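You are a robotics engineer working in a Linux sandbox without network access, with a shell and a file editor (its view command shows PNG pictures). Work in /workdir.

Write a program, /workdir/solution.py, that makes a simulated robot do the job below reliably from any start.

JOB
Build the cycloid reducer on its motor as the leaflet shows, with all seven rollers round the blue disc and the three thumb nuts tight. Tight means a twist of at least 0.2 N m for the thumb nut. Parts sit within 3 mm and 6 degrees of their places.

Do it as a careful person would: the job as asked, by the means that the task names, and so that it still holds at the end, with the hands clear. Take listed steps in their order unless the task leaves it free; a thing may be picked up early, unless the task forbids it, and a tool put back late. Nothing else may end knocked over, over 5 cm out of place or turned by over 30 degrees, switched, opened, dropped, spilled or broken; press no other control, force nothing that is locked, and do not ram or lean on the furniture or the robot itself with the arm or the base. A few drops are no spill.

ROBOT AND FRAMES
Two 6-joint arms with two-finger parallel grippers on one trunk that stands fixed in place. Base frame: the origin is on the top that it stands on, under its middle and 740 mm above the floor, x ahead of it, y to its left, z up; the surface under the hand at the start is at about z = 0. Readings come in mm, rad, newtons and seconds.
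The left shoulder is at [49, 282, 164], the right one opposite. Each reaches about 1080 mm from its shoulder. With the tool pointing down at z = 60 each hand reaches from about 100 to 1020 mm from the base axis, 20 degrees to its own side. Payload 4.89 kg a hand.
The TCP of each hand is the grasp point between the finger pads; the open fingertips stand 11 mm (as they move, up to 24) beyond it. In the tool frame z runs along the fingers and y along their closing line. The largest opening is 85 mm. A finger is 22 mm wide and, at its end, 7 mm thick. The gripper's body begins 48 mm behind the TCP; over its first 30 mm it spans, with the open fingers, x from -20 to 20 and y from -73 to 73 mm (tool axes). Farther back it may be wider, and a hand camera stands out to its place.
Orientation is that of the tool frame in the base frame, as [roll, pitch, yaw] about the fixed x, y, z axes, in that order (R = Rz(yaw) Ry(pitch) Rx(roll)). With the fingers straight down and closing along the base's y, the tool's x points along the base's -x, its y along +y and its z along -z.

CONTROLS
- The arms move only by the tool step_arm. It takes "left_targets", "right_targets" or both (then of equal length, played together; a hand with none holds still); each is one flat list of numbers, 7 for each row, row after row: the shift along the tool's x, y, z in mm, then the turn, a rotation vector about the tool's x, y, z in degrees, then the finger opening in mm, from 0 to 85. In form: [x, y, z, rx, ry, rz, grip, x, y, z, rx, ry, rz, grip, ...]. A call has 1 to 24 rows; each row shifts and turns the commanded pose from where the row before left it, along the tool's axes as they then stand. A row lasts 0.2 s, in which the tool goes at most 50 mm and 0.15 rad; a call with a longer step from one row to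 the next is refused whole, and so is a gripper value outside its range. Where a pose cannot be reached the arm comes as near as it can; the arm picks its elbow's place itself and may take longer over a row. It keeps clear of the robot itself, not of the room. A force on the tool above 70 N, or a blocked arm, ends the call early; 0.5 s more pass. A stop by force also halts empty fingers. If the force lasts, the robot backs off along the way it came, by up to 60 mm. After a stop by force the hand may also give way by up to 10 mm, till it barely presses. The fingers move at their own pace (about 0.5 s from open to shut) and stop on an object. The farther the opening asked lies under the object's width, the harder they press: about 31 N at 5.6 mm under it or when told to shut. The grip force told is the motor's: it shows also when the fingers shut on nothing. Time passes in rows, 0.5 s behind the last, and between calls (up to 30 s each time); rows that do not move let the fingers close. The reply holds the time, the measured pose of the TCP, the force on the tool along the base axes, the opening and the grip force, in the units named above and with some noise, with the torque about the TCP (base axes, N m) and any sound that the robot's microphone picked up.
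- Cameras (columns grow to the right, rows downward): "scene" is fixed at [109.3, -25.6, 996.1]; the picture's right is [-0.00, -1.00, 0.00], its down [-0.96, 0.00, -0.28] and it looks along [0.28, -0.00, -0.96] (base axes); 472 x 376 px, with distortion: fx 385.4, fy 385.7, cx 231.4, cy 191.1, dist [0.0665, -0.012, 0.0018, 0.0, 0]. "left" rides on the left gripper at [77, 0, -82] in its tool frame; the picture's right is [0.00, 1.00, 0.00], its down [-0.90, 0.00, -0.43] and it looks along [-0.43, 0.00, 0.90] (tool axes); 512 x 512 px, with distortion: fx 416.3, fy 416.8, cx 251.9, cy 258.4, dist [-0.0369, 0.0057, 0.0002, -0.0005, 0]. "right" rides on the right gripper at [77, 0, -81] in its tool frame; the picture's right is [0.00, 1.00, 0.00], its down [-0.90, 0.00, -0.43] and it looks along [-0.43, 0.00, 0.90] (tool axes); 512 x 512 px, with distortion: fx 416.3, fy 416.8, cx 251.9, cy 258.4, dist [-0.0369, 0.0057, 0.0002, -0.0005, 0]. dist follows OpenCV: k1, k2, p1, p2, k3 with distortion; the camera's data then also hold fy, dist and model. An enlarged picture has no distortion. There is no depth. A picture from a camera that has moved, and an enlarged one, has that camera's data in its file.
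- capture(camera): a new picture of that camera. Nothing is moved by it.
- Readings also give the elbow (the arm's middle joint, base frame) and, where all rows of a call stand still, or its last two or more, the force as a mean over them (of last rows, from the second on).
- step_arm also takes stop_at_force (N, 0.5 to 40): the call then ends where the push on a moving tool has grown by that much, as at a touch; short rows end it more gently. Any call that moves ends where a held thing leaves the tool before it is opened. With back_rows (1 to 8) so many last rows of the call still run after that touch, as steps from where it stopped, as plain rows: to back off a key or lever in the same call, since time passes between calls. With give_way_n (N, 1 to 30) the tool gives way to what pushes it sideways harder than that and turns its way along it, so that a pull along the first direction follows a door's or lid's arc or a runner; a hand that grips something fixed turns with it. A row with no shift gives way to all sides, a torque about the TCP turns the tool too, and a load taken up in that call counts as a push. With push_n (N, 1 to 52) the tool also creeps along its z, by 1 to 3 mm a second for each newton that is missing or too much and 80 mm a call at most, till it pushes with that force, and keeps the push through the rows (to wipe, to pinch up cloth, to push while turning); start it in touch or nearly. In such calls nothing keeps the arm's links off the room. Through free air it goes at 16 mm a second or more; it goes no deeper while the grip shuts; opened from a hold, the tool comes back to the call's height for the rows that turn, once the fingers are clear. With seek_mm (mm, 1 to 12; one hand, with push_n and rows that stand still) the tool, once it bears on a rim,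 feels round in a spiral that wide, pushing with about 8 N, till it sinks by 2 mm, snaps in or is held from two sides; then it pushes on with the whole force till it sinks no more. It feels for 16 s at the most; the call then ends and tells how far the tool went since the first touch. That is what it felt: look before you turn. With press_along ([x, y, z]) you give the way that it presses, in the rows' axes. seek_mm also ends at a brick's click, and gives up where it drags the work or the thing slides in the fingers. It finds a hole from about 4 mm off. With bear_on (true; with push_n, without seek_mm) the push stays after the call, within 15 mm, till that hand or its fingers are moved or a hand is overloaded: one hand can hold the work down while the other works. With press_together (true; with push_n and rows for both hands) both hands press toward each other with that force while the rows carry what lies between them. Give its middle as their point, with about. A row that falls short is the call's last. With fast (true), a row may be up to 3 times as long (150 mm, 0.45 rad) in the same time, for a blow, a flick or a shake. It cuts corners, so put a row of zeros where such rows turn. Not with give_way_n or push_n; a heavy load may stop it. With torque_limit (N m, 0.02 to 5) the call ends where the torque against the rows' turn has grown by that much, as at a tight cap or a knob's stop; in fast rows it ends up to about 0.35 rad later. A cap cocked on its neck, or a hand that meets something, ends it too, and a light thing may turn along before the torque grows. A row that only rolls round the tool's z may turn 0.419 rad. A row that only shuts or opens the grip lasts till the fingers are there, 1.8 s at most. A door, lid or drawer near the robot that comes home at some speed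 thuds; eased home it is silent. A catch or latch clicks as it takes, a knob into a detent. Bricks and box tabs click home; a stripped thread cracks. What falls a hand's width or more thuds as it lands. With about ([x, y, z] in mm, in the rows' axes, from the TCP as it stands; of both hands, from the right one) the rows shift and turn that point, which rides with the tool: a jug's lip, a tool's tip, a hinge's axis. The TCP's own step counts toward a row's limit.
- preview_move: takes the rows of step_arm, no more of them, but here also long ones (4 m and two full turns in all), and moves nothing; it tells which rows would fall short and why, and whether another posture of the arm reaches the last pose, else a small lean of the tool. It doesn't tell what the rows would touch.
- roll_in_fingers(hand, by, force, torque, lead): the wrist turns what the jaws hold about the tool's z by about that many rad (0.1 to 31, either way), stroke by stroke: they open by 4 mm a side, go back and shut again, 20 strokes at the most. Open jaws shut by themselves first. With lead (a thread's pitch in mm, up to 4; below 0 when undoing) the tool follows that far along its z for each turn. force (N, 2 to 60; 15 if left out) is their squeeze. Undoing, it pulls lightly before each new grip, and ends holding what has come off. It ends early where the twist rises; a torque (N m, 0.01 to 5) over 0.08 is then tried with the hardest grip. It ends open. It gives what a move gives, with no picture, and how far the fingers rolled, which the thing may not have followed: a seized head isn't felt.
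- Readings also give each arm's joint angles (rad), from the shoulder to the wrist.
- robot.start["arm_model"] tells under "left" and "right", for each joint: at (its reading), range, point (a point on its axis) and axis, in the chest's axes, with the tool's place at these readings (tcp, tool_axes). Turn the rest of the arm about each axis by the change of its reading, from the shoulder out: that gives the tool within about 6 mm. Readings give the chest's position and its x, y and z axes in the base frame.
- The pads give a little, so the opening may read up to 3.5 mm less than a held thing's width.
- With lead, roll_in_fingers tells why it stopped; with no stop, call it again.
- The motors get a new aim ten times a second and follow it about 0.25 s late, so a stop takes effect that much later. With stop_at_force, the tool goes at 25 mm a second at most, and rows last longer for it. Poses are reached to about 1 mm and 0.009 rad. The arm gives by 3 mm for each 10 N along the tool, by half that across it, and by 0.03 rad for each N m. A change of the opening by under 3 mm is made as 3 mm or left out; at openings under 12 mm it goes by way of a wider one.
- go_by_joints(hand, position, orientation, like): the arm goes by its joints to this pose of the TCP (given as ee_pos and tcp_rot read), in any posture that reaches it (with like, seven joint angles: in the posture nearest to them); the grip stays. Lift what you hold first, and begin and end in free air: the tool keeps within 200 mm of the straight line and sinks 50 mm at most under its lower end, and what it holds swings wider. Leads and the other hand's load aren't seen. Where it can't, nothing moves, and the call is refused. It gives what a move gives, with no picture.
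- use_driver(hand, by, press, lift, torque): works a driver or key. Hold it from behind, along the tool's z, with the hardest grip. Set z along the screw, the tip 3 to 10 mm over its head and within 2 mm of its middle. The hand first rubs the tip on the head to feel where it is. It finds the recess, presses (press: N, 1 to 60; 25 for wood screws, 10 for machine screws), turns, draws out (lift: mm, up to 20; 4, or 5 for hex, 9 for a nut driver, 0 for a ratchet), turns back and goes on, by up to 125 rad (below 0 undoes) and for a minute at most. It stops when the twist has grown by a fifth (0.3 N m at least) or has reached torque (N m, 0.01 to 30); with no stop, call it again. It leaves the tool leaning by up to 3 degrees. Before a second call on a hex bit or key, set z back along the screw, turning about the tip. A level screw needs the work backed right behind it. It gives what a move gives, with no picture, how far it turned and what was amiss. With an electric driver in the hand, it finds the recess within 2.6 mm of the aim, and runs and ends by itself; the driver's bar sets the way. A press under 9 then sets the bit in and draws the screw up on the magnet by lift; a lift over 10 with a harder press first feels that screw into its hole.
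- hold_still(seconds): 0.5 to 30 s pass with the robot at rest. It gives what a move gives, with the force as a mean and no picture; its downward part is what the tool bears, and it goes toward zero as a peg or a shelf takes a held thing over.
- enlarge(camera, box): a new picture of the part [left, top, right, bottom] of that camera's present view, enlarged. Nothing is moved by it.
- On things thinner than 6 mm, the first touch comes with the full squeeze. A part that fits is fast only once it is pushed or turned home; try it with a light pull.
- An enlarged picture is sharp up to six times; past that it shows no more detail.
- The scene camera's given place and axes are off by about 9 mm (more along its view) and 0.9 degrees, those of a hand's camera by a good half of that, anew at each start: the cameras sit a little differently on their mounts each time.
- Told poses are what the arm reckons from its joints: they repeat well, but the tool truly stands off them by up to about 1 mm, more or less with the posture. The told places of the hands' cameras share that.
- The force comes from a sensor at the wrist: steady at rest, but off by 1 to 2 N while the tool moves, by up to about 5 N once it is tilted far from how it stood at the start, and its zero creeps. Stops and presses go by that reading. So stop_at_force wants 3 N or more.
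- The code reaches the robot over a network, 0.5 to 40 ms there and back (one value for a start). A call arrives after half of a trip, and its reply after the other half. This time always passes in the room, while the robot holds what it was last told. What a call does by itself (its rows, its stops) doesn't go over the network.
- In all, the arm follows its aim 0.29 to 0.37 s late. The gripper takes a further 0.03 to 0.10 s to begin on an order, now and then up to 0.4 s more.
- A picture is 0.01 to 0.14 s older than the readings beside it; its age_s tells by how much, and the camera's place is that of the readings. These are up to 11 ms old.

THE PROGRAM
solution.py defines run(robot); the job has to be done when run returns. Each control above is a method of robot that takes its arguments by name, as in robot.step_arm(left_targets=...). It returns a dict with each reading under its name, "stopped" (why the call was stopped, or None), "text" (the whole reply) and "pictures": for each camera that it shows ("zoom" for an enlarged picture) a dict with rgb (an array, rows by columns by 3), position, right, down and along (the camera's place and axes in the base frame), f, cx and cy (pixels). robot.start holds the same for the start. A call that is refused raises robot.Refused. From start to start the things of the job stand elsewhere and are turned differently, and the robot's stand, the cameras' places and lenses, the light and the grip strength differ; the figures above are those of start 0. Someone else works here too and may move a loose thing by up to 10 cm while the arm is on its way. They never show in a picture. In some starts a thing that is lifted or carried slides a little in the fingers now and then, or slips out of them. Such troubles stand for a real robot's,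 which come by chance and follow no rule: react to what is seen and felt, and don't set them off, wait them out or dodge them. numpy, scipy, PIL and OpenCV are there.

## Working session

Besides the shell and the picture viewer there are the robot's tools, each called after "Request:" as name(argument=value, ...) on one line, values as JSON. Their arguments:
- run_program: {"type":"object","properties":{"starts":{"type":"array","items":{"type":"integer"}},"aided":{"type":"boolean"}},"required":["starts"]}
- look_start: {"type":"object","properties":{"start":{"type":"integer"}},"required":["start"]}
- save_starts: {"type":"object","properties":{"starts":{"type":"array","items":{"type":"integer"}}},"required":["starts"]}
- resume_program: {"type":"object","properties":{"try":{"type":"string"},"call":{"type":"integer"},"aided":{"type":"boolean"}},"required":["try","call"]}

Start 0 reads:
time: 0.0
left_ee_pos: [501.6, 250.4, 289.6]
left_tcp_rot: [3.141, 0.0, -3.141]
left_wrist_force: [0.0, 0.0, 0.0]
left_ft_torque: [0.0, 0.0, 0.0]
left_grip_width: 85.0
left_finger_force: 0.1
left_joint angles: [0.08, -0.08, 0.0, 1.794, 1.714, 1.571, 0.079]
left_elbow: [25.0, 416.1, 588.0]
right_ee_pos: [622.3, -216.3, 314.7]
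right_tcp_rot: [-3.141, -0.002, -3.141]
right_wrist_force: [0.0, 0.0, 0.0]
right_ft_torque: [0.0, 0.0, 0.0]
right_grip_width: 85.0
right_finger_force: 0.0
right_joint angles: [0.122, 0.216, 0.0, 1.41, 1.627, 1.571, 0.12]
right_elbow: [149.9, -401.8, 579.0]
chest position: [-0.1, 0.1, 164.1]
chest axes: [[1.0, 0.0, 0.0], [0.0, 1.0, 0.0], [0.0, 0.0, 1.0]]
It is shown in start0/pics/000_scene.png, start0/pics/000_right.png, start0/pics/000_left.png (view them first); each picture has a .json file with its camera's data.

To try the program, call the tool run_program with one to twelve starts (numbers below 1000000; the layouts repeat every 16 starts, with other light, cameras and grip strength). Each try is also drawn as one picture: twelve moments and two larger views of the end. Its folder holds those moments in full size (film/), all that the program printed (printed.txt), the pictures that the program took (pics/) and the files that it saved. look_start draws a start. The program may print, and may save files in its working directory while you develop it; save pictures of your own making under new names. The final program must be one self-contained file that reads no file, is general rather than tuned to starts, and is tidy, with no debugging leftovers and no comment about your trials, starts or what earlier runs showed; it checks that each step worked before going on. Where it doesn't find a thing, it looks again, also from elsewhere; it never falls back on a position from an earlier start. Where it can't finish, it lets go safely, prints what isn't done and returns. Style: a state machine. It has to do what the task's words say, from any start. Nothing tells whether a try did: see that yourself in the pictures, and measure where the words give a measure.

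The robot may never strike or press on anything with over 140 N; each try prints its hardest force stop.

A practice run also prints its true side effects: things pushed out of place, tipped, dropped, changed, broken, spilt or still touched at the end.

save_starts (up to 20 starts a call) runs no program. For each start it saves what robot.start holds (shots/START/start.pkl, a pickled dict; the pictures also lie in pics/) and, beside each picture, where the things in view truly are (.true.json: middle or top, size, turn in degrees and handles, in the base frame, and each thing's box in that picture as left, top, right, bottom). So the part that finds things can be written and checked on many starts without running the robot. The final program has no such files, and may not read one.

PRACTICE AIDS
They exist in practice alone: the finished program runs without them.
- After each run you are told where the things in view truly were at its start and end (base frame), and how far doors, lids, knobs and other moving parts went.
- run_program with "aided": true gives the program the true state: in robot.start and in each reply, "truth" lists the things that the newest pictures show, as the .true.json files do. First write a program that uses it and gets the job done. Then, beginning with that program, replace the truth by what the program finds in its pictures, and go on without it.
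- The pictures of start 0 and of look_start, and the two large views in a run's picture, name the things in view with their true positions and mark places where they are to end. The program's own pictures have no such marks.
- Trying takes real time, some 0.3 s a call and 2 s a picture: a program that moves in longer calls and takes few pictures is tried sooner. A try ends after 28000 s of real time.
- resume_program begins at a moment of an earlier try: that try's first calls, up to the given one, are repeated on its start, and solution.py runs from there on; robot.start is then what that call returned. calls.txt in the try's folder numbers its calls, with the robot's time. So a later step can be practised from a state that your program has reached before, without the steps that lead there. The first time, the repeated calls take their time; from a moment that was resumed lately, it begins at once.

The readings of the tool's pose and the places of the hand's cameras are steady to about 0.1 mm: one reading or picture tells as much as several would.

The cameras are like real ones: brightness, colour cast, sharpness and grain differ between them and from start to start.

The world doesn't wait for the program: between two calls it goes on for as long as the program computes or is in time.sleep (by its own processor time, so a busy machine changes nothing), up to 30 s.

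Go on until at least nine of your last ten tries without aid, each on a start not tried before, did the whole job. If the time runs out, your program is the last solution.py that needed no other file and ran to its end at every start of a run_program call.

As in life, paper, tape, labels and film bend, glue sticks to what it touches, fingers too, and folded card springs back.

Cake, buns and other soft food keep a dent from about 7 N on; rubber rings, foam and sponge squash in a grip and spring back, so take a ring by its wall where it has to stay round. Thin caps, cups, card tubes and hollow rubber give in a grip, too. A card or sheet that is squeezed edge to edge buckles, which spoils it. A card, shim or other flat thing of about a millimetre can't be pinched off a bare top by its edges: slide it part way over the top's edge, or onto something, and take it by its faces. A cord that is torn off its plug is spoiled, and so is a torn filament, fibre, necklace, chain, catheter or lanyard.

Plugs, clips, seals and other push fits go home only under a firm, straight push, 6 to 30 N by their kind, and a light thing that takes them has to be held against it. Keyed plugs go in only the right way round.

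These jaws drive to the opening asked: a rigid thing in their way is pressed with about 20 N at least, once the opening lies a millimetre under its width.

```bash
cd /workdir; ls -laR . | head -60; cat start0/pics/*.json; nproc; free -g; python3 -c "import cv2,scipy,numpy;print(cv2.__version__,scipy.__version__,numpy.__version__)"
```

```text
.:
total 16
drwxr-xr-x  4 agent agent 4096 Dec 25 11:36 .
drwxr-xr-x 22 root  root  4096 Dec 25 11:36 ..
drwxr-xr-x  2 agent agent 4096 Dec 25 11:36 pics
drwxr-xr-x  3 agent agent 4096 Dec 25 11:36 start0

./pics:
total 8
drwxr-xr-x 2 agent agent 4096 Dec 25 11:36 .
drwxr-xr-x 4 agent agent 4096 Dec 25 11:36 ..

./start0:
total 12
drwxr-xr-x 3 agent agent 4096 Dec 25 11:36 .
drwxr-xr-x 4 agent agent 4096 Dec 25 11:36 ..
drwxr-xr-x 2 agent agent 4096 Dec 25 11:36 pics

./start0/pics:
total 984
drwxr-xr-x 2 agent agent   4096 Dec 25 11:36 .
drwxr-xr-x 3 agent agent   4096 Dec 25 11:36 ..
-rw-r--r-- 1 agent agent    271 Jan  1  1970 000_left.json
-rw-r--r-- 1 agent agent 381802 Jan  1  1970 000_left.png
-rw-r--r-- 1 agent agent    272 Jan  1  1970 000_right.json
-rw-r--r-- 1 agent agent 346037 Jan  1  1970 000_right.png
-rw-r--r-- 1 agent agent    267 Jan  1  1970 000_scene.json
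-rw-r--r-- 1 agent agent 251491 Jan  1  1970 000_scene.png
{"position": [424.6, 250.0, 372.3], "right": [0.001, 1.0, 0.0001], "down": [0.9032, -0.0009, 0.4293], "along": [0.4293, -0.0003, -0.9032], "f": 416.3, "cx": 251.9, "cy": 258.4, "fy": 416.8, "dist": [-0.0369, 0.0057, 0.0002, -0.0005, 0], "model": "radial", "age_s": 0.096}{"position": [546.4, -216.9, 396.4], "right": [-0.0008, 1.0, 0.0003], "down": [0.9036, 0.0006, 0.4283], "along": [0.4283, 0.0005, -0.9036], "f": 416.3, "cx": 251.9, "cy": 258.4, "fy": 416.8, "dist": [-0.0369, 0.0057, 0.0002, -0.0005, 0], "model": "radial", "age_s": 0.087}{"position": [109.3, -25.6, 996.1], "right": [-0.0027, -1.0, 0.0], "down": [-0.9607, 0.0026, -0.2775], "along": [0.2775, -0.0008, -0.9607], "f": 385.4, "cx": 231.4, "cy": 191.1, "fy": 385.7, "dist": [0.0665, -0.012, 0.0018, 0.0, 0], "model": "radial", "age_s": 0.101}2
               total        used        free      shared  buff/cache   available
Mem:               3           0           3           0           0           3
Swap:              0           0           0
4.12.0 1.16.1 2.3.5
```

View /workdir/start0/pics/000_scene.png

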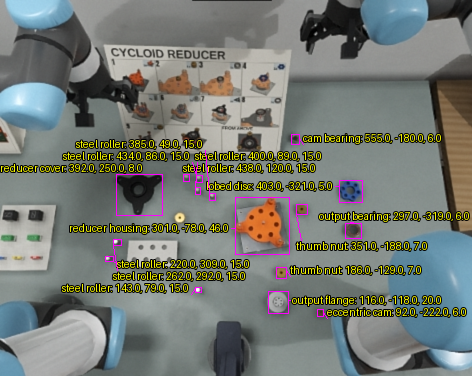

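View /workdir/start0/pics/000_right.png

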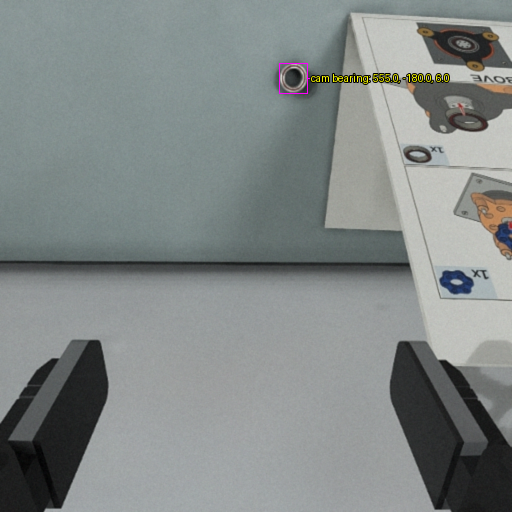

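View /workdir/start0/pics/000_left.png

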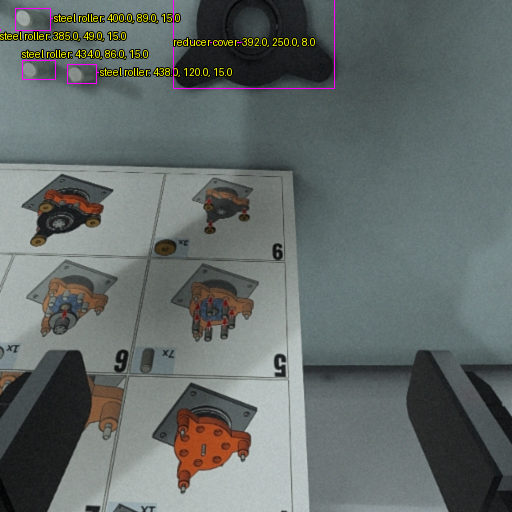

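Request:
save_starts(starts=[0,1,2,3,4,5,6,7,8,9,10,11,12,13,14,15])

```text
shots/0: start.pkl, pics/000_scene.true.json, pics/000_right.true.json, pics/000_left.true.json
shots/1: start.pkl, pics/000_scene.true.json, pics/000_right.true.json, pics/000_left.true.json
shots/2: start.pkl, pics/000_scene.true.json, pics/000_right.true.json, pics/000_left.true.json
shots/3: start.pkl, pics/000_scene.true.json, pics/000_right.true.json, pics/000_left.true.json
shots/4: start.pkl, pics/000_scene.true.json, pics/000_right.true.json, pics/000_left.true.json
shots/5: start.pkl, pics/000_scene.true.json, pics/000_right.true.json, pics/000_left.true.json
shots/6: start.pkl, pics/000_scene.true.json, pics/000_right.true.json, pics/000_left.true.json
shots/7: start.pkl, pics/000_scene.true.json, pics/000_right.true.json, pics/000_left.true.json
shots/8: start.pkl, pics/000_scene.true.json, pics/000_right.true.json, pics/000_left.true.json
shots/9: start.pkl, pics/000_scene.true.json, pics/000_right.true.json, pics/000_left.true.json
shots/10: start.pkl, pics/000_scene.true.json, pics/000_right.true.json, pics/000_left.true.json
shots/11: start.pkl, pics/000_scene.true.json, pics/000_right.true.json, pics/000_left.true.json
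shots/12: start.pkl, pics/000_scene.true.json, pics/000_right.true.json, pics/000_left.true.json
shots/13: start.pkl, pics/000_scene.true.json, pics/000_right.true.json, pics/000_left.true.json
shots/14: start.pkl, pics/000_scene.true.json, pics/000_right.true.json, pics/000_left.true.json
shots/15: start.pkl, pics/000_scene.true.json, pics/000_right.true.json, pics/000_left.true.json
```

```bash
cd /workdir; ls -R shots | head -40; cat shots/0/pics/*scene*.true.json
```

```text
shots:
0
1
10
11
12
13
14
15
2
3
4
5
6
7
8
9

shots/0:
pics
start.pkl

shots/0/pics:
000_left.json
000_left.png
000_left.true.json
000_right.json
000_right.png
000_right.true.json
000_scene.json
000_scene.png
000_scene.true.json

shots/1:
pics
start.pkl

shots/1/pics:
000_left.json
000_left.png
{"time_s": 0.0, "things": [{"name": "reducer housing", "centre": [301.0, -78.0, 46.0], "size": [126.0, 131.0, 92.0], "yaw": 9.0, "tilt": 0, "foot_top_z": [0.0, 93.0], "box": [235, 197, 289, 254]}, {"name": "eccentric cam", "centre": [92.0, -222.0, 6.0], "size": [15.0, 15.0, 12.0], "yaw": -167.0, "tilt": 0, "foot_top_z": [0.0, 12.0], "box": [317, 309, 323, 316]}, {"name": "cam bearing", "centre": [555.0, -180.0, 6.0], "size": [24.0, 24.0, 12.0], "yaw": 137.0, "tilt": 0, "foot_top_z": [0.0, 12.0], "box": [291, 134, 299, 144]}, {"name": "lobed disc", "centre": [403.0, -321.0, 5.0], "size": [53.0, 58.0, 10.0], "yaw": 45.0, "tilt": 0, "foot_top_z": [0.0, 10.0], "box": [339, 180, 362, 202]}, {"name": "steel roller", "centre": [143.0, 79.0, 15.0], "size": [12.0, 12.0, 30.0], "yaw": 6.0, "tilt": 0, "foot_top_z": [0.0, 30.0], "box": [195, 287, 201, 292]}, {"name": "steel roller", "centre": [438.0, 120.0, 15.0], "size": [12.0, 12.0, 30.0], "yaw": 156.0, "tilt": 0, "foot_top_z": [0.0, 30.0], "box": [183, 174, 189,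 181]}, {"name": "steel roller", "centre": [220.0, 309.0, 15.0], "size": [12.0, 12.0, 30.0], "yaw": 96.0, "tilt": 0, "foot_top_z": [0.0, 30.0], "box": [105, 256, 113, 261]}, {"name": "steel roller", "centre": [262.0, 292.0, 15.0], "size": [12.0, 12.0, 30.0], "yaw": 43.0, "tilt": 0, "foot_top_z": [0.0, 30.0], "box": [113, 239, 121, 245]}, {"name": "steel roller", "centre": [400.0, 89.0, 15.0], "size": [12.0, 12.0, 30.0], "yaw": 2.0, "tilt": 0, "foot_top_z": [0.0, 30.0], "box": [195, 187, 200, 194]}, {"name": "steel roller", "centre": [434.0, 86.0, 15.0], "size": [12.0, 12.0, 30.0], "yaw": 95.0, "tilt": 0, "foot_top_z": [0.0, 30.0], "box": [196, 175, 202, 182]}, {"name": "steel roller", "centre": [385.0, 49.0, 15.0], "size": [12.0, 12.0, 30.0], "yaw": -180.0, "tilt": 0, "foot_top_z": [0.0, 30.0], "box": [209, 193, 215, 200]}, {"name": "output flange", "centre": [116.0, -118.0, 20.0], "size": [50.0, 50.0, 40.0], "yaw": -6.0, "tilt": 0, "foot_top_z": [0.0, 40.0], "box": [268, 291, 288, 313]}, {"name": "reducer cover", "centre": [392.0, 250.0, 8.0], "size": [126.0, 113.0, 16.0], "yaw": 92.0, "tilt": 0, "foot_top_z": [0.0, 16.0], "box": [116, 174, 162, 215]}, {"name": "output bearing", "centre": [297.0, -319.0, 6.0], "size": [37.0, 37.0, 12.0], "yaw": 86.0, "tilt": 0, "foot_top_z": [0.0, 12.0], "box": [345, 223, 361, 238]}, {"name": "thumb nut", "centre": [186.0, -129.0, 7.0], "size": [26.0, 26.0, 14.0], "yaw": -178.0, "tilt": 0, "foot_top_z": [0.0, 14.0], "box": [276, 267, 286, 278]}, {"name": "thumb nut", "centre": [351.0, -188.0, 7.0], "size": [26.0, 26.0, 14.0], "yaw": -45.0, "tilt": 0, "foot_top_z": [0.0, 14.0], "box": [296, 204, 307, 214]}]}
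```

```bash
cd /workdir; mkdir -p dev; cat > dev/montage.py <<'E'
import sys,cv2,numpy as np
def montage(paths,cols,out,scale=1.0,label=True):
    ims=[]
    for p in paths:
        im=cv2.imread(p) if isinstance(p,str) else p.copy()
        if scale!=1: im=cv2.resize(im,None,fx=scale,fy=scale,interpolation=cv2.INTER_AREA if scale<1 else cv2.INTER_CUBIC)
        if label and isinstance(p,str): cv2.putText(im,p[-32:],(3,12),0,0.4,(0,255,255),1)
        ims.append(im)
    h=max(i.shape[0] for i in ims);w=max(i.shape[1] for i in ims)
    rows=(len(ims)+cols-1)//cols
    M=np.zeros((rows*h,cols*w,3),np.uint8)
    for k,i in enumerate(ims): M[k//cols*h:k//cols*h+i.shape[0],k%cols*w:k%cols*w+i.shape[1]]=i
    cv2.imwrite(out,M)
if __name__=='__main__':
    montage(sys.argv[4:],int(sys.argv[1]),sys.argv[2],float(sys.argv[3]))
E
python3 dev/montage.py 3 dev/m1.png 1.2 shots/{0,1,2,3,4,5,6,7,8}/pics/000_scene.png
python3 dev/montage.py 3 dev/m2.png 1.2 shots/{9,10,11,12,13,14,15}/pics/000_scene.png
python3 - <<'E'
import json,pickle
for s in range(16):
    t=json.load(open(f'shots/{s}/pics/000_scene.true.json'))['things']
    d=pickle.load(open(f'shots/{s}/start.pkl','rb'))
    print(s,d['left_ee_pos'],d['right_ee_pos'],d['pictures']['scene']['position'])
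    print('   ',' '.join(f"{x['name'].split()[-1][:4]}({x['centre'][0]:.0f},{x['centre'][1]:.0f},{x['centre'][2]:.0f})" for x in t))
print(d.keys()); print(d['text']); print(d['arm_model']); print({k:v for k,v in d['pictures']['left'].items() if k!='rgb'})
E
```

```text
0 [501.6, 250.4, 289.6] [622.3, -216.3, 314.7] [109.3 -25.6 996.1]
    hous(301,-78,46) cam(92,-222,6) bear(555,-180,6) disc(403,-321,5) roll(143,79,15) roll(438,120,15) roll(220,309,15) roll(262,292,15) roll(400,89,15) roll(434,86,15) roll(385,49,15) flan(116,-118,20) cove(392,250,8) bear(297,-319,6) nut(186,-129,7) nut(351,-188,7)
1 [552.2, 96.8, 293.8] [504.3, -478.0, 309.5] [  35.6  -59.2 1053.3]
    hous(277,-114,46) cam(151,-212,6) bear(299,-241,6) disc(325,-398,5) roll(462,-65,15) roll(312,106,15) roll(457,24,15) roll(260,262,15) roll(165,154,15) roll(407,-100,15) roll(382,-16,15) flan(26,-147,20) cove(410,157,8) bear(418,-282,6) nut(433,-171,7) nut(342,-311,7)
2 [444.1, 498.6, 321.8] [560.1, -33.2, 317.6] [ -58.2 -140.7 1035.1]
    hous(249,76,46) cam(309,-110,6) roll(2,102,15) roll(129,-15,15) roll(311,198,15) roll(172,-83,15) roll(107,158,15) roll(120,240,15) roll(251,237,15) flan(94,-136,20) cove(319,400,8) bear(411,-49,6) nut(118,31,7) nut(409,122,7) nut(256,-67,7) leaf(563,104,133)
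3 [499.4, 374.4, 273.6] [551.2, -104.3, 330.7] [  22.8   15.1 1124.7]
    hous(289,-3,46) cam(340,-290,6) bear(105,-37,6) disc(179,-143,5) roll(298,157,15) roll(414,179,15) roll(471,61,15) roll(347,324,15) flan(265,-167,20) cove(43,167,8) bear(256,-378,6) nut(335,-109,7) nut(341,128,7) nut(433,127,7) leaf(618,38,133) rela(330,503,24)
4 [491.0, 270.0, 292.2] [521.6, -207.2, 277.1] [  70.7  -72.7 1090.1]
    hous(292,-9,46) bear(293,-128,6) disc(331,-348,5) roll(428,98,15) roll(394,94,15) flan(428,-55,20) cove(405,286,8) bear(319,-259,6) nut(191,-71,7) nut(246,-113,7) nut(178,-256,7) leaf(612,-16,133) rela(330,453,24) bloc(273,453,20) rela(330,517,24) hold(233,150,7)
5 [574.2, 156.2, 302.6] [551.2, -317.9, 309.0] [  66.9    4.2 1113.7]
    hous(287,-88,46) bear(228,-436,6) disc(33,-163,5) roll(454,2,15) roll(440,148,15) roll(444,-40,15) flan(168,-146,20) cove(348,104,8) bear(380,-336,6) nut(425,-168,7) nut(403,-246,7) nut(333,-216,7) leaf(605,-76,133) rela(330,403,24)
6 [530.8, 181.8, 285.8] [635.9, -240.3, 287.8] [ -71.7  -44.3 1024.2]
    hous(381,-35,46) cam(429,-301,6) bear(225,-289,6) disc(110,-49,5) roll(159,130,15) roll(198,42,15) roll(11,114,15) roll(237,-114,15) roll(177,-46,15) roll(141,88,15) roll(181,297,15) flan(289,-236,20) cove(410,194,8) bear(254,-29,6) nut(105,30,7) nut(479,-336,7)
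7 [520.5, 209.7, 338.6] [497.3, -259.5, 260.7] [ -56.3  144.4 1385.6]
    hous(301,-75,46) cam(185,-49,6) bear(45,-186,6) disc(150,-111,5) roll(368,35,15) roll(155,194,15) roll(454,72,15) roll(191,219,15) roll(417,59,15) roll(153,-7,15) roll(328,20,15) flan(244,-397,20) cove(378,170,8) bear(351,-269,6) nut(423,-57,7) nut(186,-176,7)
8 [500.1, 254.2, 288.8] [495.5, -262.8, 310.3] [  26.6  217.5 1029.9]
    hous(296,46,46) cam(33,-199,6) bear(195,-269,6) disc(359,-108,5) roll(194,21,15) roll(269,370,15) roll(118,-28,15) roll(408,140,15) roll(357,148,15) roll(167,-40,15) roll(100,57,15) flan(318,-196,20) cove(466,340,8) bear(160,-160,6) nut(310,285,7) nut(426,-259,7)
9 [550.6, 109.7, 274.1] [599.4, -397.7, 268.6] [-97.6  -0.9 827.6]
    hous(281,-47,46) bear(120,-239,6) disc(467,-343,5) roll(436,24,15) flan(71,-141,20) cove(390,202,8) bear(368,-233,6) nut(98,-62,7) leaf(598,34,133) hold(233,100,7) rela(330,403,24)
10 [622.0, 339.3, 302.1] [514.3, -223.8, 290.7] [  74.8 -867.1  431.7]
    hous(283,-23,46) cam(308,-238,6) bear(462,-116,6) disc(161,-207,5) roll(283,316,15) roll(171,188,15) roll(431,41,15) roll(385,291,15) roll(385,34,15) roll(169,-117,15) flan(406,-212,20) cove(407,160,8) bear(282,-141,6) nut(349,-125,7) nut(415,-16,7) leaf(597,30,133)
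11 [514.8, 222.6, 367.6] [625.0, -203.1, 280.4] [ -57.8  129.4 1346.8]
    hous(324,-16,46) cam(211,-156,6) bear(348,-341,6) disc(137,-13,5) roll(475,221,15) roll(431,-82,15) roll(86,-106,15) roll(293,298,15) flan(350,-239,20) cove(358,206,8) bear(269,-191,6) nut(330,104,7) nut(422,-322,7) nut(102,-221,7) leaf(615,-12,133)
12 [582.1, 306.2, 367.3] [609.3, -226.8, 304.4] [-96.6  -6.  828.5]
    hous(352,-40,46) bear(300,-385,6) disc(191,-65,5) flan(302,-199,20) cove(333,258,8) bear(440,-311,6) nut(450,-451,7) nut(294,-276,7) leaf(580,-61,133) rela(330,403,24)
13 [495.2, 411.0, 260.9] [561.6, -4.1, 301.7] [ 96.7  21.7 990.2]
    hous(293,80,46) cam(431,-95,6) bear(465,45,6) disc(397,-33,5) roll(137,249,15) roll(193,126,15) roll(435,200,15) roll(141,193,15) roll(356,218,15) roll(387,156,15) roll(129,-3,15) flan(129,-177,20) cove(379,348,8) bear(368,-198,6) nut(317,-166,7) nut(277,-45,7)
14 [637.3, 275.0, 286.3] [670.7, -332.3, 298.1] [-89.2  -4.  834.5]
    hous(189,61,46) bear(138,-205,6) disc(438,-119,5) flan(398,-273,20) cove(360,285,8) bear(66,-73,6) nut(318,-238,7) nut(365,-72,7) nut(337,55,7) leaf(598,64,133)
15 [546.7, 127.5, 287.9] [603.4, -430.8, 297.2] [  69.9 -176.8 1077.8]
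    hous(312,-68,46) cam(401,25,6) bear(148,-97,6) disc(311,-238,5) roll(110,-56,15) roll(96,84,15) roll(410,-36,15) roll(212,-194,15) roll(377,-165,15) roll(214,-42,15) roll(79,-149,15) flan(401,-374,20) cove(398,226,8) bear(390,-295,6) nut(380,-470,7) nut(452,-77,7)
dict_keys(['stopped', 'text', 'time', 'left_ee_pos', 'left_tcp_rot', 'left_wrist_force', 'left_ft_torque', 'left_grip_width', 'left_finger_force', 'left_joint angles', 'left_elbow', 'right_ee_pos', 'right_tcp_rot', 'right_wrist_force', 'right_ft_torque', 'right_grip_width', 'right_finger_force', 'right_joint angles', 'right_elbow', 'chest position', 'chest axes', 'pictures', 'arm_model'])
time: 0.0
left_ee_pos: [546.7, 127.5, 287.9]
left_tcp_rot: [-3.142, 0.002, -3.141]
left_wrist_force: [0.0, 0.0, 0.0]
left_ft_torque: [0.0, 0.0, 0.0]
left_grip_width: 85.1
left_finger_force: 0.0
left_joint angles: [0.304, 0.148, 0.0, 1.562, 1.712, 1.571, 0.304]
left_elbow: [118.0, 394.1, 583.9]
right_ee_pos: [603.4, -430.8, 297.2]
right_tcp_rot: [-3.141, 0.0, 3.141]
right_wrist_force: [0.0, 0.0, 0.0]
right_ft_torque: [0.0, 0.0, 0.0]
right_grip_width: 85.1
right_finger_force: 0.0
right_joint angles: [-0.269, 0.089, 0.0, 1.604, 1.693, 1.571, -0.269]
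right_elbow: [97.8, -423.1, 587.1]
chest position: [-0.0, -0.1, 164.0]
chest axes: [[1.0, 0.0, 0.0], [0.0, 1.0, 0.0], [0.0, 0.0, 1.0]]
{'left': {'at': [0.30299, 0.14923, 0.0, 1.56137, 1.71199, 1.57062, 0.30334], 'range': [[-2.96706, 2.96706], [-1.65806, 1.95477], [0.0, 0.0], [0.03491, 2.86234], [-1.15192, 4.76475], [-2.96706, 2.96706], [-3.05433, 3.05433]], 'point': [[60.0, 420.0, 0.0], [18.8, 288.3, 0.0], [18.8, 288.3, 0.0], [118.2, 394.5, 420.3], [488.7, 278.7, 365.7], [450.8, 157.5, 365.7], [546.4, 127.6, 265.9]], 'axis': [[0.0, 0.0, -1.0], [0.2983, 0.9545, 0.0], [0.0, 0.0, 0.0], [0.2983, 0.9545, 0.0], [-0.2983, -0.9545, 0.0], [0.9545, -0.2983, 0.0016], [-0.0014, 0.0006, 1.0]], 'slides': [False, False, False, False, False, False, False], 'tcp': [546.6, 127.5, 123.9], 'tool_axes': [[-1.0, -0.0004, -0.0014], [-0.0004, 1.0, -0.0006], [0.0014, -0.0006, -1.0]]}, 'right': {'at': [-0.26878, 0.08936, 0.0, 1.60396, 1.69279, 1.57115, -0.26878], 'range': [[-2.96706, 2.96706], [-1.65806, 1.95477], [0.0, 0.0], [0.03491, 2.86234], [-1.15192, 4.76475], [-2.96706, 2.96706], [-3.05433, 3.05433]], 'point': [[60.0, -420.0, 0.0], [96.7, -287.0, 0.0], [96.7, -287.0, 0.0], [98.4, -423.3, 423.3], [473.5, -526.7, 375.5], [507.2, -404.2, 375.5], [603.6, -430.8, 275.4]], 'axis': [[0.0, 0.0, 1.0], [0.2656, 0.9641, 0.0], [0.0, 0.0, 0.0], [0.2656, 0.9641, 0.0], [-0.2656, -0.9641, 0.0], [-0.9641, 0.2656, 0.0005], [-0.0006, -0.0003, -1.0]], 'slides': [False, False, False, False, False, False, False], 'tcp': [603.5, -430.9, 133.4], 'tool_axes': [[-1.0, 0.0001, 0.0006], [0.0001, 1.0, -0.0003], [-0.0006, -0.0003, -1.0]]}}
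{'position': array([469.1, 128. , 370. ]), 'right': array([ 0.e+00,  1.e+00, -1.e-04]), 'down': array([ 0.9018, -0.    ,  0.4322]), 'along': array([ 4.322e-01, -1.000e-04, -9.018e-01]), 'f': 416.3, 'cx': 251.9, 'cy': 258.4, 'fy': 416.8, 'dist': array([-0.0369,  0.0057,  0.0002, -0.0005,  0.    ]), 'model': 'radial', 'age_s': 0.029}
```

View /workdir/dev/m1.png

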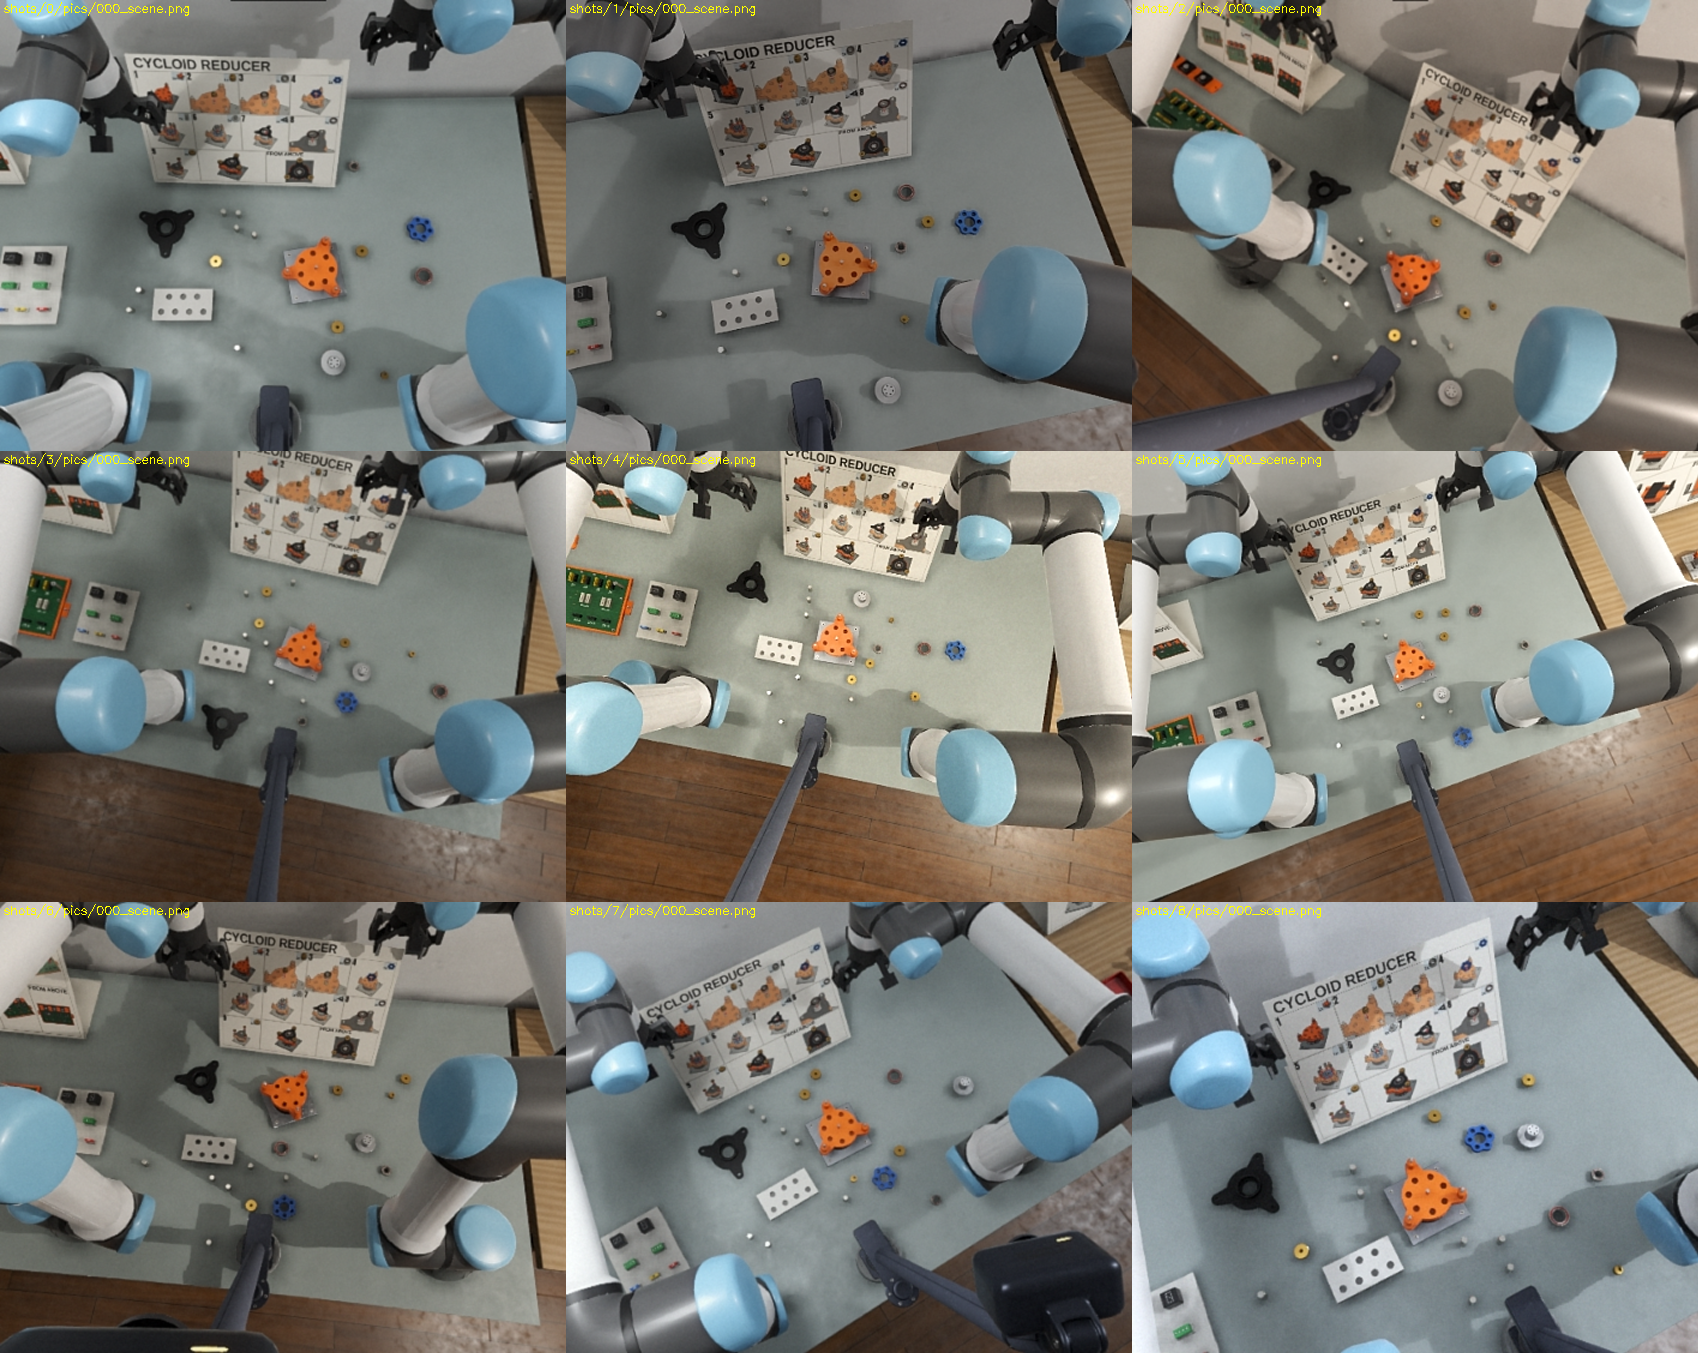

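View /workdir/dev/m2.png

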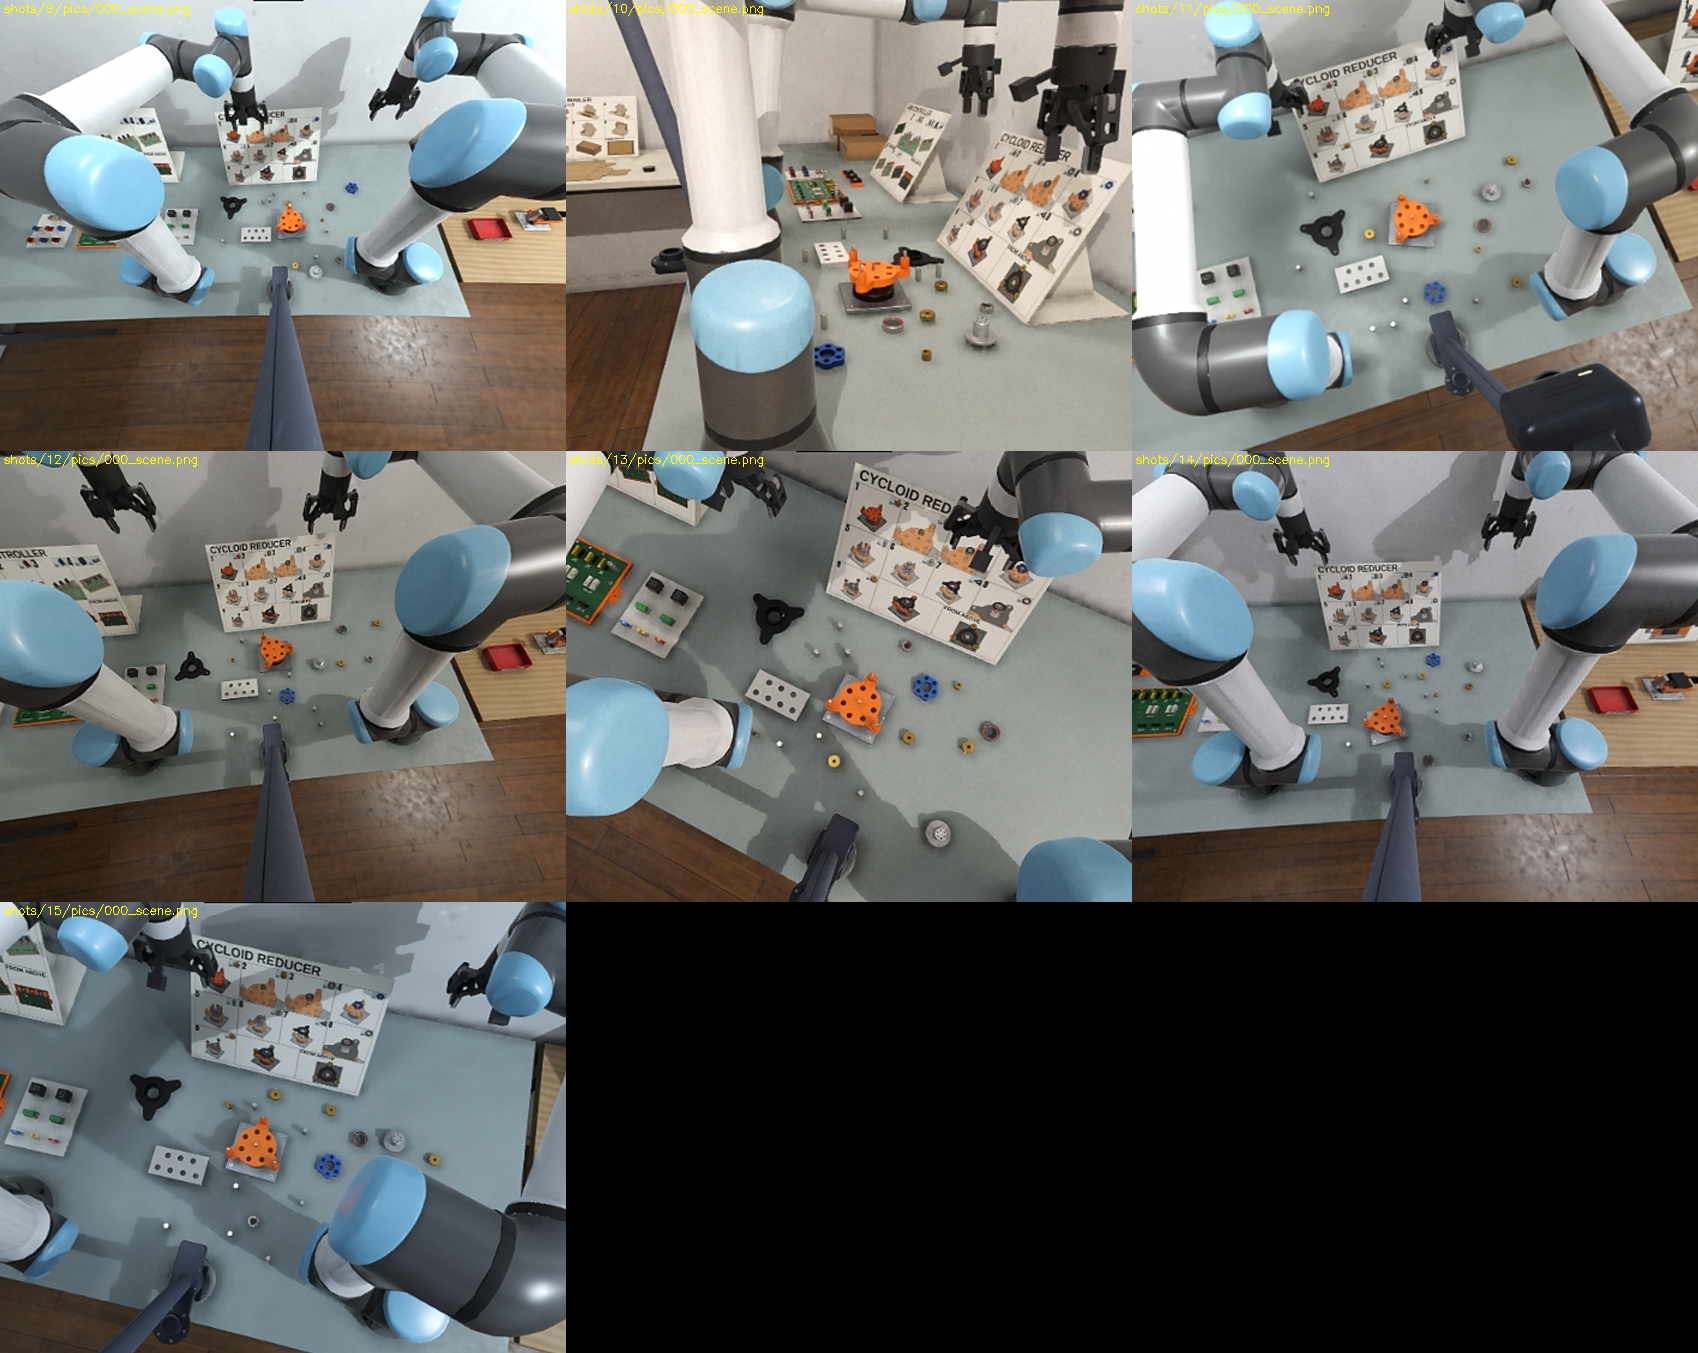

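```bash
cd /workdir; cat > dev/lib0.py <<'E'
import numpy as np, cv2, pickle, json
from scipy.spatial.transform import Rotation as Rot
DOWN=np.diag([-1.,1.,-1.])
def Rz(a): return Rot.from_euler('z',a,degrees=True).as_matrix()
def Ry(a): return Rot.from_euler('y',a,degrees=True).as_matrix()
def Rx(a): return Rot.from_euler('x',a,degrees=True).as_matrix()
class Bot:
    def __init__(s,robot):
        s.r=robot; s.last=robot.start; s.grip={h:min(85,robot.start[h+'_grip_width']) for h in('left','right')}; s.n=0
    def pose(s,h):
        return np.array(s.last[h+'_ee_pos'],float),Rot.from_euler('xyz',s.last[h+'_tcp_rot']).as_matrix()
    def rows(s,h,p,R,grip=None,step=45,ang=0.14):
        p0,R0=s.pose(h)
        if grip is not None: s.grip[h]=grip
        rv=Rot.from_matrix(R0.T@R).as_rotvec()
        n=int(max(1,np.ceil(np.linalg.norm(np.array(p)-p0)/step),np.ceil(np.linalg.norm(rv)/ang)))
        out=[];Rc=R0
        for i in range(n):
            out.append(list(Rc.T@(np.array(p)-p0)/n)+list(np.degrees(rv/n))+[s.grip[h]])
            Rc=Rc@Rot.from_rotvec(rv/n).as_matrix()
        return out
    def send(s,h,rows,**k):
        for i in range(0,len(rows),24):
            s.last=s.r.step_arm(**{h+'_targets':[float(v) for r in rows[i:i+24] for v in r]},**k)
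            if s.last['stopped']: print('STOP',s.last['stopped']); break
        return s.last
    def move(s,h,p,R=None,grip=None,step=45,**k):
        if R is None: R=s.pose(h)[1]
        s.send(h,s.rows(h,p,R,grip,step),**k)
        q,Q=s.pose(h)
        print(h,'to',np.round(p,1),'err',np.round(q-p,2),np.round(np.degrees(Rot.from_matrix(Q@R.T).as_rotvec()),2),'t',s.last['time'],'F',s.last[h+'_wrist_force'],'w',s.last[h+'_grip_width'])
        return s.last
    def cap(s,c):
        s.last=s.r.capture(camera=c); return s.last['pictures'][c]
    def zoom(s,c,box):
        r=s.r.enlarge(camera=c,box=[int(b) for b in box]); return r['pictures']['zoom']
def proj(pic,P):
    d=np.atleast_2d(P)-pic['position']
    z=d@pic['along'];x=d@pic['right']/z;y=d@pic['down']/z
    if 'dist' in pic and pic['dist'] is not None:
        k1,k2,p1,p2,k3=pic['dist'];r2=x*x+y*y;g=1+k1*r2+k2*r2*r2+k3*r2**3
        x,y=x*g+2*p1*x*y+p2*(r2+2*x*x),y*g+p1*(r2+2*y*y)+2*p2*x*y
    return np.stack([pic['cx']+pic['f']*x,pic['cy']+pic.get('fy',pic['f'])*y],-1)
E
cat dev/lib0.py > solution.py; cat >> solution.py <<'E'
def run(robot):
    b=Bot(robot)
    print(robot.start['truth'])
    b.move('left',[450,420,350],DOWN)
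    print(b.last['text']); print(b.last.keys(), b.last.get('pictures',{}).keys())
    b.move('right',[450,-250,380],DOWN)
    r=robot.enlarge(camera='scene',box=[100,40,295,160]); print(r['text']); print({k:(v if k!='rgb' else v.shape) for k,v in r['pictures']['zoom'].items()})
    b.move('right',[400,20,330],Ry(-25)@DOWN)
    pic=b.cap('right'); print(b.last['text']); print(b.last['truth'])
    for x in (0,128,256):
        for y in (0,128,256):
            pass
    for box in ([100,40,165,105],[150,40,215,105],[190,45,255,110],[235,45,300,110],[105,80,165,140],[145,80,205,140],[185,80,245,140],[230,85,290,145],[110,110,170,170],[160,110,220,170],[215,110,275,170]):
        b.zoom('scene',box)
E
```

```text
(no output)
```

Request:
run_program(starts=[0], aided=true)

```text
start 0: the program ran to its end; ended at 6 s after 16 calls; force stops 0; side effects: none; picture: runs/002_start0/film.png
truly, at the start (base frame, mm): reducer housing middle [301.0, -78.0, 46.0], turned 9.0 degrees; eccentric cam middle [92.0, -222.0, 6.0], turned -167.0 degrees; cam bearing middle [555.0, -180.0, 6.0], turned 137.0 degrees; lobed disc middle [403.0, -321.0, 5.0], turned 45.0 degrees; steel roller middle [143.0, 79.0, 15.0], turned 6.0 degrees; steel roller middle [438.0, 120.0, 15.0], turned 156.0 degrees; steel roller middle [220.0, 309.0, 15.0], turned 96.0 degrees; steel roller middle [262.0, 292.0, 15.0], turned 43.0 degrees; steel roller middle [400.0, 89.0, 15.0], turned 2.0 degrees; steel roller middle [434.0, 86.0, 15.0], turned 95.0 degrees; steel roller middle [385.0, 49.0, 15.0], turned -180.0 degrees; output flange middle [116.0, -118.0, 20.0], turned -6.0 degrees; reducer cover middle [392.0, 250.0, 8.0], turned 92.0 degrees; output bearing middle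 [297.0, -319.0, 6.0], turned 86.0 degrees; thumb nut middle [186.0, -129.0, 7.0], turned -178.0 degrees; thumb nut middle [351.0, -188.0, 7.0], turned -45.0 degrees
truly, at the end (base frame, mm): reducer housing middle [301.0, -78.0, 46.0], turned 9.0 degrees; eccentric cam middle [92.0, -222.0, 6.0], turned -167.0 degrees; cam bearing middle [555.0, -180.0, 6.0], turned 137.0 degrees; lobed disc middle [403.0, -321.0, 5.0], turned 45.0 degrees; steel roller middle [143.0, 79.0, 15.0], turned 6.0 degrees; steel roller middle [438.0, 120.0, 15.0], turned 156.0 degrees; steel roller middle [220.0, 309.0, 15.0], turned 96.0 degrees; steel roller middle [262.0, 292.0, 15.0], turned 43.0 degrees; steel roller middle [400.0, 89.0, 15.0], turned 2.0 degrees; steel roller middle [434.0, 86.0, 15.0], turned 95.0 degrees; steel roller middle [385.0, 49.0, 15.0], turned -180.0 degrees; output flange middle [116.0, -118.0, 20.0], turned -6.0 degrees; reducer cover middle [392.0, 250.0, 8.0], turned 92.0 degrees; output bearing middle [297.0, -319.0, 6.0], turned 86.0 degrees; thumb nut middle [186.0, -129.0, 7.0], turned -178.0 degrees; thumb nut middle [351.0, -188.0, 7.0], turned -45.0 degrees
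0027, -1.    ,  0.    ]), 'down': array([-0.9607,  0.0026, -0.2775]), 'along': array([ 2.775e-01, -8.000e-04, -9.607e-01]), 'f': 938.1, 'cx': 317.4, 'cy': 408.0, 'age_s': 0.085, 'rgb': (376, 472, 3)}
right to [400  20 330] err [ 0.4 -0.4 -0.2] [-0.24  0.02 -0.15] t 5.6 F [1.0, -0.6, -1.3] w 85.0
taken
[{'name': 'reducer housing', 'centre': [301.0, -78.0, 46.0], 'size': [126.0, 131.0, 92.0], 'yaw': 9.0, 'tilt': 0, 'foot_top_z': [0.0, 93.0]}, {'name': 'eccentric cam', 'centre': [92.0, -222.0, 6.0], 'size': [15.0, 15.0, 12.0], 'yaw': -167.0, 'tilt': 0, 'foot_top_z': [0.0, 12.0]}, {'name': 'cam bearing', 'centre': [555.0, -180.0, 6.0], 'size': [24.0, 24.0, 12.0], 'yaw': 137.0, 'tilt': 0, 'foot_top_z': [0.0, 12.0]}, {'name': 'lobed disc', 'centre': [403.0, -321.0, 5.0], 'size': [53.0, 58.0, 10.0], 'yaw': 45.0, 'tilt': 0, 'foot_top_z': [0.0, 10.0]}, {'name': 'steel roller', 'centre': [143.0, 79.0, 15.0], 'size': [12.0, 12.0, 30.0], 'yaw': 6.0, 'tilt': 0, 'foot_top_z': [0.0, 30.0]}, {'name': 'steel roller', 'centre': [438.0, 120.0, 15.0], 'size': [12.0, 12.0, 30.0], 'yaw': 156.0, 'tilt': 0, 'foot_top_z': [0.0, 30.0]}, {'name': 'steel roller', 'centre': [220.0, 309.0, 15.0], 'size': [12.0, 12.0, 30.0], 'yaw': 96.0, 'tilt': 0, 'foot_top_z': [0.0, 30.0]}, {'name': 'steel roller', 'centre': [262.0, 292.0, 15.0], 'size': [12.0, 12.0, 30.0], 'yaw': 43.0, 'tilt': 0, 'foot_top_z': [0.0, 30.0]}, {'name': 'steel roller', 'centre': [400.0, 89.0, 15.0], 'size': [12.0, 12.0, 30.0], 'yaw': 2.0, 'tilt': 0, 'foot_top_z': [0.0, 30.0]}, {'name': 'steel roller', 'centre': [434.0, 86.0, 15.0], 'size': [12.0, 12.0, 30.0], 'yaw': 95.0, 'tilt': 0, 'foot_top_z': [0.0, 30.0]}, {'name': 'steel roller', 'centre': [385.0, 49.0, 15.0], 'size': [12.0, 12.0, 30.0], 'yaw': -180.0, 'tilt': 0, 'foot_top_z': [0.0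, 30.0]}, {'name': 'output flange', 'centre': [116.0, -118.0, 20.0], 'size': [50.0, 50.0, 40.0], 'yaw': -6.0, 'tilt': 0, 'foot_top_z': [0.0, 40.0]}, {'name': 'reducer cover', 'centre': [392.0, 250.0, 8.0], 'size': [126.0, 113.0, 16.0], 'yaw': 92.0, 'tilt': 0, 'foot_top_z': [0.0, 16.0]}, {'name': 'output bearing', 'centre': [297.0, -319.0, 6.0], 'size': [37.0, 37.0, 12.0], 'yaw': 86.0, 'tilt': 0, 'foot_top_z': [0.0, 12.0]}, {'name': 'thumb nut', 'centre': [186.0, -129.0, 7.0], 'size': [26.0, 26.0, 14.0], 'yaw': -178.0, 'tilt': 0, 'foot_top_z': [0.0, 14.0]}, {'name': 'thumb nut', 'centre': [351.0, -188.0, 7.0], 'size': [26.0, 26.0, 14.0], 'yaw': -45.0, 'tilt': 0, 'foot_top_z': [0.0, 14.0]}]
```

```bash
cd /workdir; ls runs/002_start0 runs/002_start0/*/; cat runs/002_start0/calls.txt | cut -c1-200; grep -v "^\[{" runs/002_start0/printed.txt | cut -c1-400; python3 dev/montage.py 4 dev/m1.png 1 runs/002_start0/pics/*zoom.png
```

```text
runs/002_start0:
calls.txt
film
film.png
pics
printed.txt
solution.py

runs/002_start0/film/:
00_0s.png
01_0s.png
02_0s.png
03_6s.png
04_6s.png
05_6s.png
06_6s.png
07_6s.png
08_6s.png
09_6s.png
10_6s.png
11_6s.png

runs/002_start0/pics/:
000_left.json
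000_left.png
000_right.json
000_right.png
000_scene.json
000_scene.png
003_zoom.json
003_zoom.png
006_right.json
006_right.png
007_zoom.json
007_zoom.png
008_zoom.json
008_zoom.png
009_zoom.json
009_zoom.png
010_zoom.json
010_zoom.png
011_zoom.json
011_zoom.png
012_zoom.json
012_zoom.png
013_zoom.json
013_zoom.png
014_zoom.json
014_zoom.png
015_zoom.json
015_zoom.png
016_zoom.json
016_zoom.png
017_zoom.json
017_zoom.png
1 1.7 s step_arm
2 3.5 s step_arm
3 3.5 s enlarge
4 5.6 s step_arm
5 5.6 s capture
6 5.6 s enlarge
7 5.6 s enlarge
8 5.6 s enlarge
9 5.7 s enlarge
10 5.7 s enlarge
11 5.7 s enlarge
12 5.7 s enlarge
13 5.7 s enlarge
14 5.7 s enlarge
15 5.7 s enlarge
16 5.8 s enlarge
left to [450 420 350] err [-0.3 -0.7  0. ] [-0.21 -0.11 -0.09] t 1.7 F [0.3, -0.6, 0.1] w 85.0
time: 1.7
left_ee_pos: [449.7, 419.3, 350.0]
left_tcp_rot: [-3.138, 0.002, 3.14]
left_wrist_force: [0.3, -0.6, 0.1]
left_ft_torque: [0.07, 0.03, -0.02]
left_grip_width: 85.0
left_finger_force: 0.0
left_joint angles: [-0.353, -0.3, 0.0, 1.815, 1.515, 1.567, -0.353]
left_elbow: [-56.0, 370.1, 570.0]
right_ee_pos: [622.4, -216.2, 314.7]
right_tcp_rot: [-3.141, -0.002, -3.141]
right_wrist_force: [-0.1, 0.0, -0.1]
right_ft_torque: [0.0, -0.01, 0.0]
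right_grip_width: 85.0
right_finger_force: 0.0
right_joint angles: [0.122, 0.218, 0.0, 1.41, 1.627, 1.571, 0.12]
right_elbow: [149.9, -401.8, 579.0]
left joints allow a turn about the tool's z of: [2.618, -3.316]
chest position: [-0.1, 0.1, 164.1]
chest axes: [[1.0, 0.0001, 0.0], [-0.0001, 1.0, 0.0], [0.0, 0.0, 1.0]]
dict_keys(['stopped', 'text', 'time', 'left_ee_pos', 'left_tcp_rot', 'left_wrist_force', 'left_ft_torque', 'left_grip_width', 'left_finger_force', 'left_joint angles', 'left_elbow', 'right_ee_pos', 'right_tcp_rot', 'right_wrist_force', 'right_ft_torque', 'right_grip_width', 'right_finger_force', 'right_joint angles', 'right_elbow', "left joints allow a turn about the tool's z of", 'chest position'
right to [ 450 -250  380] err [-0.5  0.1 -0.4] [ 0.09 -0.11 -0.02] t 3.5 F [0.4, 0.2, 0.0] w 85.0
2.43 times; it has an f, cx and cy of its own
{'position': array([109.3, -25.6, 996.1]), 'right': array([-0.0027, -1.    ,  0.    ]), 'down': array([-0.9607,  0.0026, -0.2775]), 'along': array([ 2.775e-01, -8.000e-04, -9.607e-01]), 'f': 938.1, 'cx': 317.4, 'cy': 408.0, 'age_s': 0.085, 'rgb': (376, 472, 3)}
right to [400  20 330] err [ 0.4 -0.4 -0.2] [-0.24  0.02 -0.15] t 5.6 F [1.0, -0.6, -1.3] w 85.0
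taken
```

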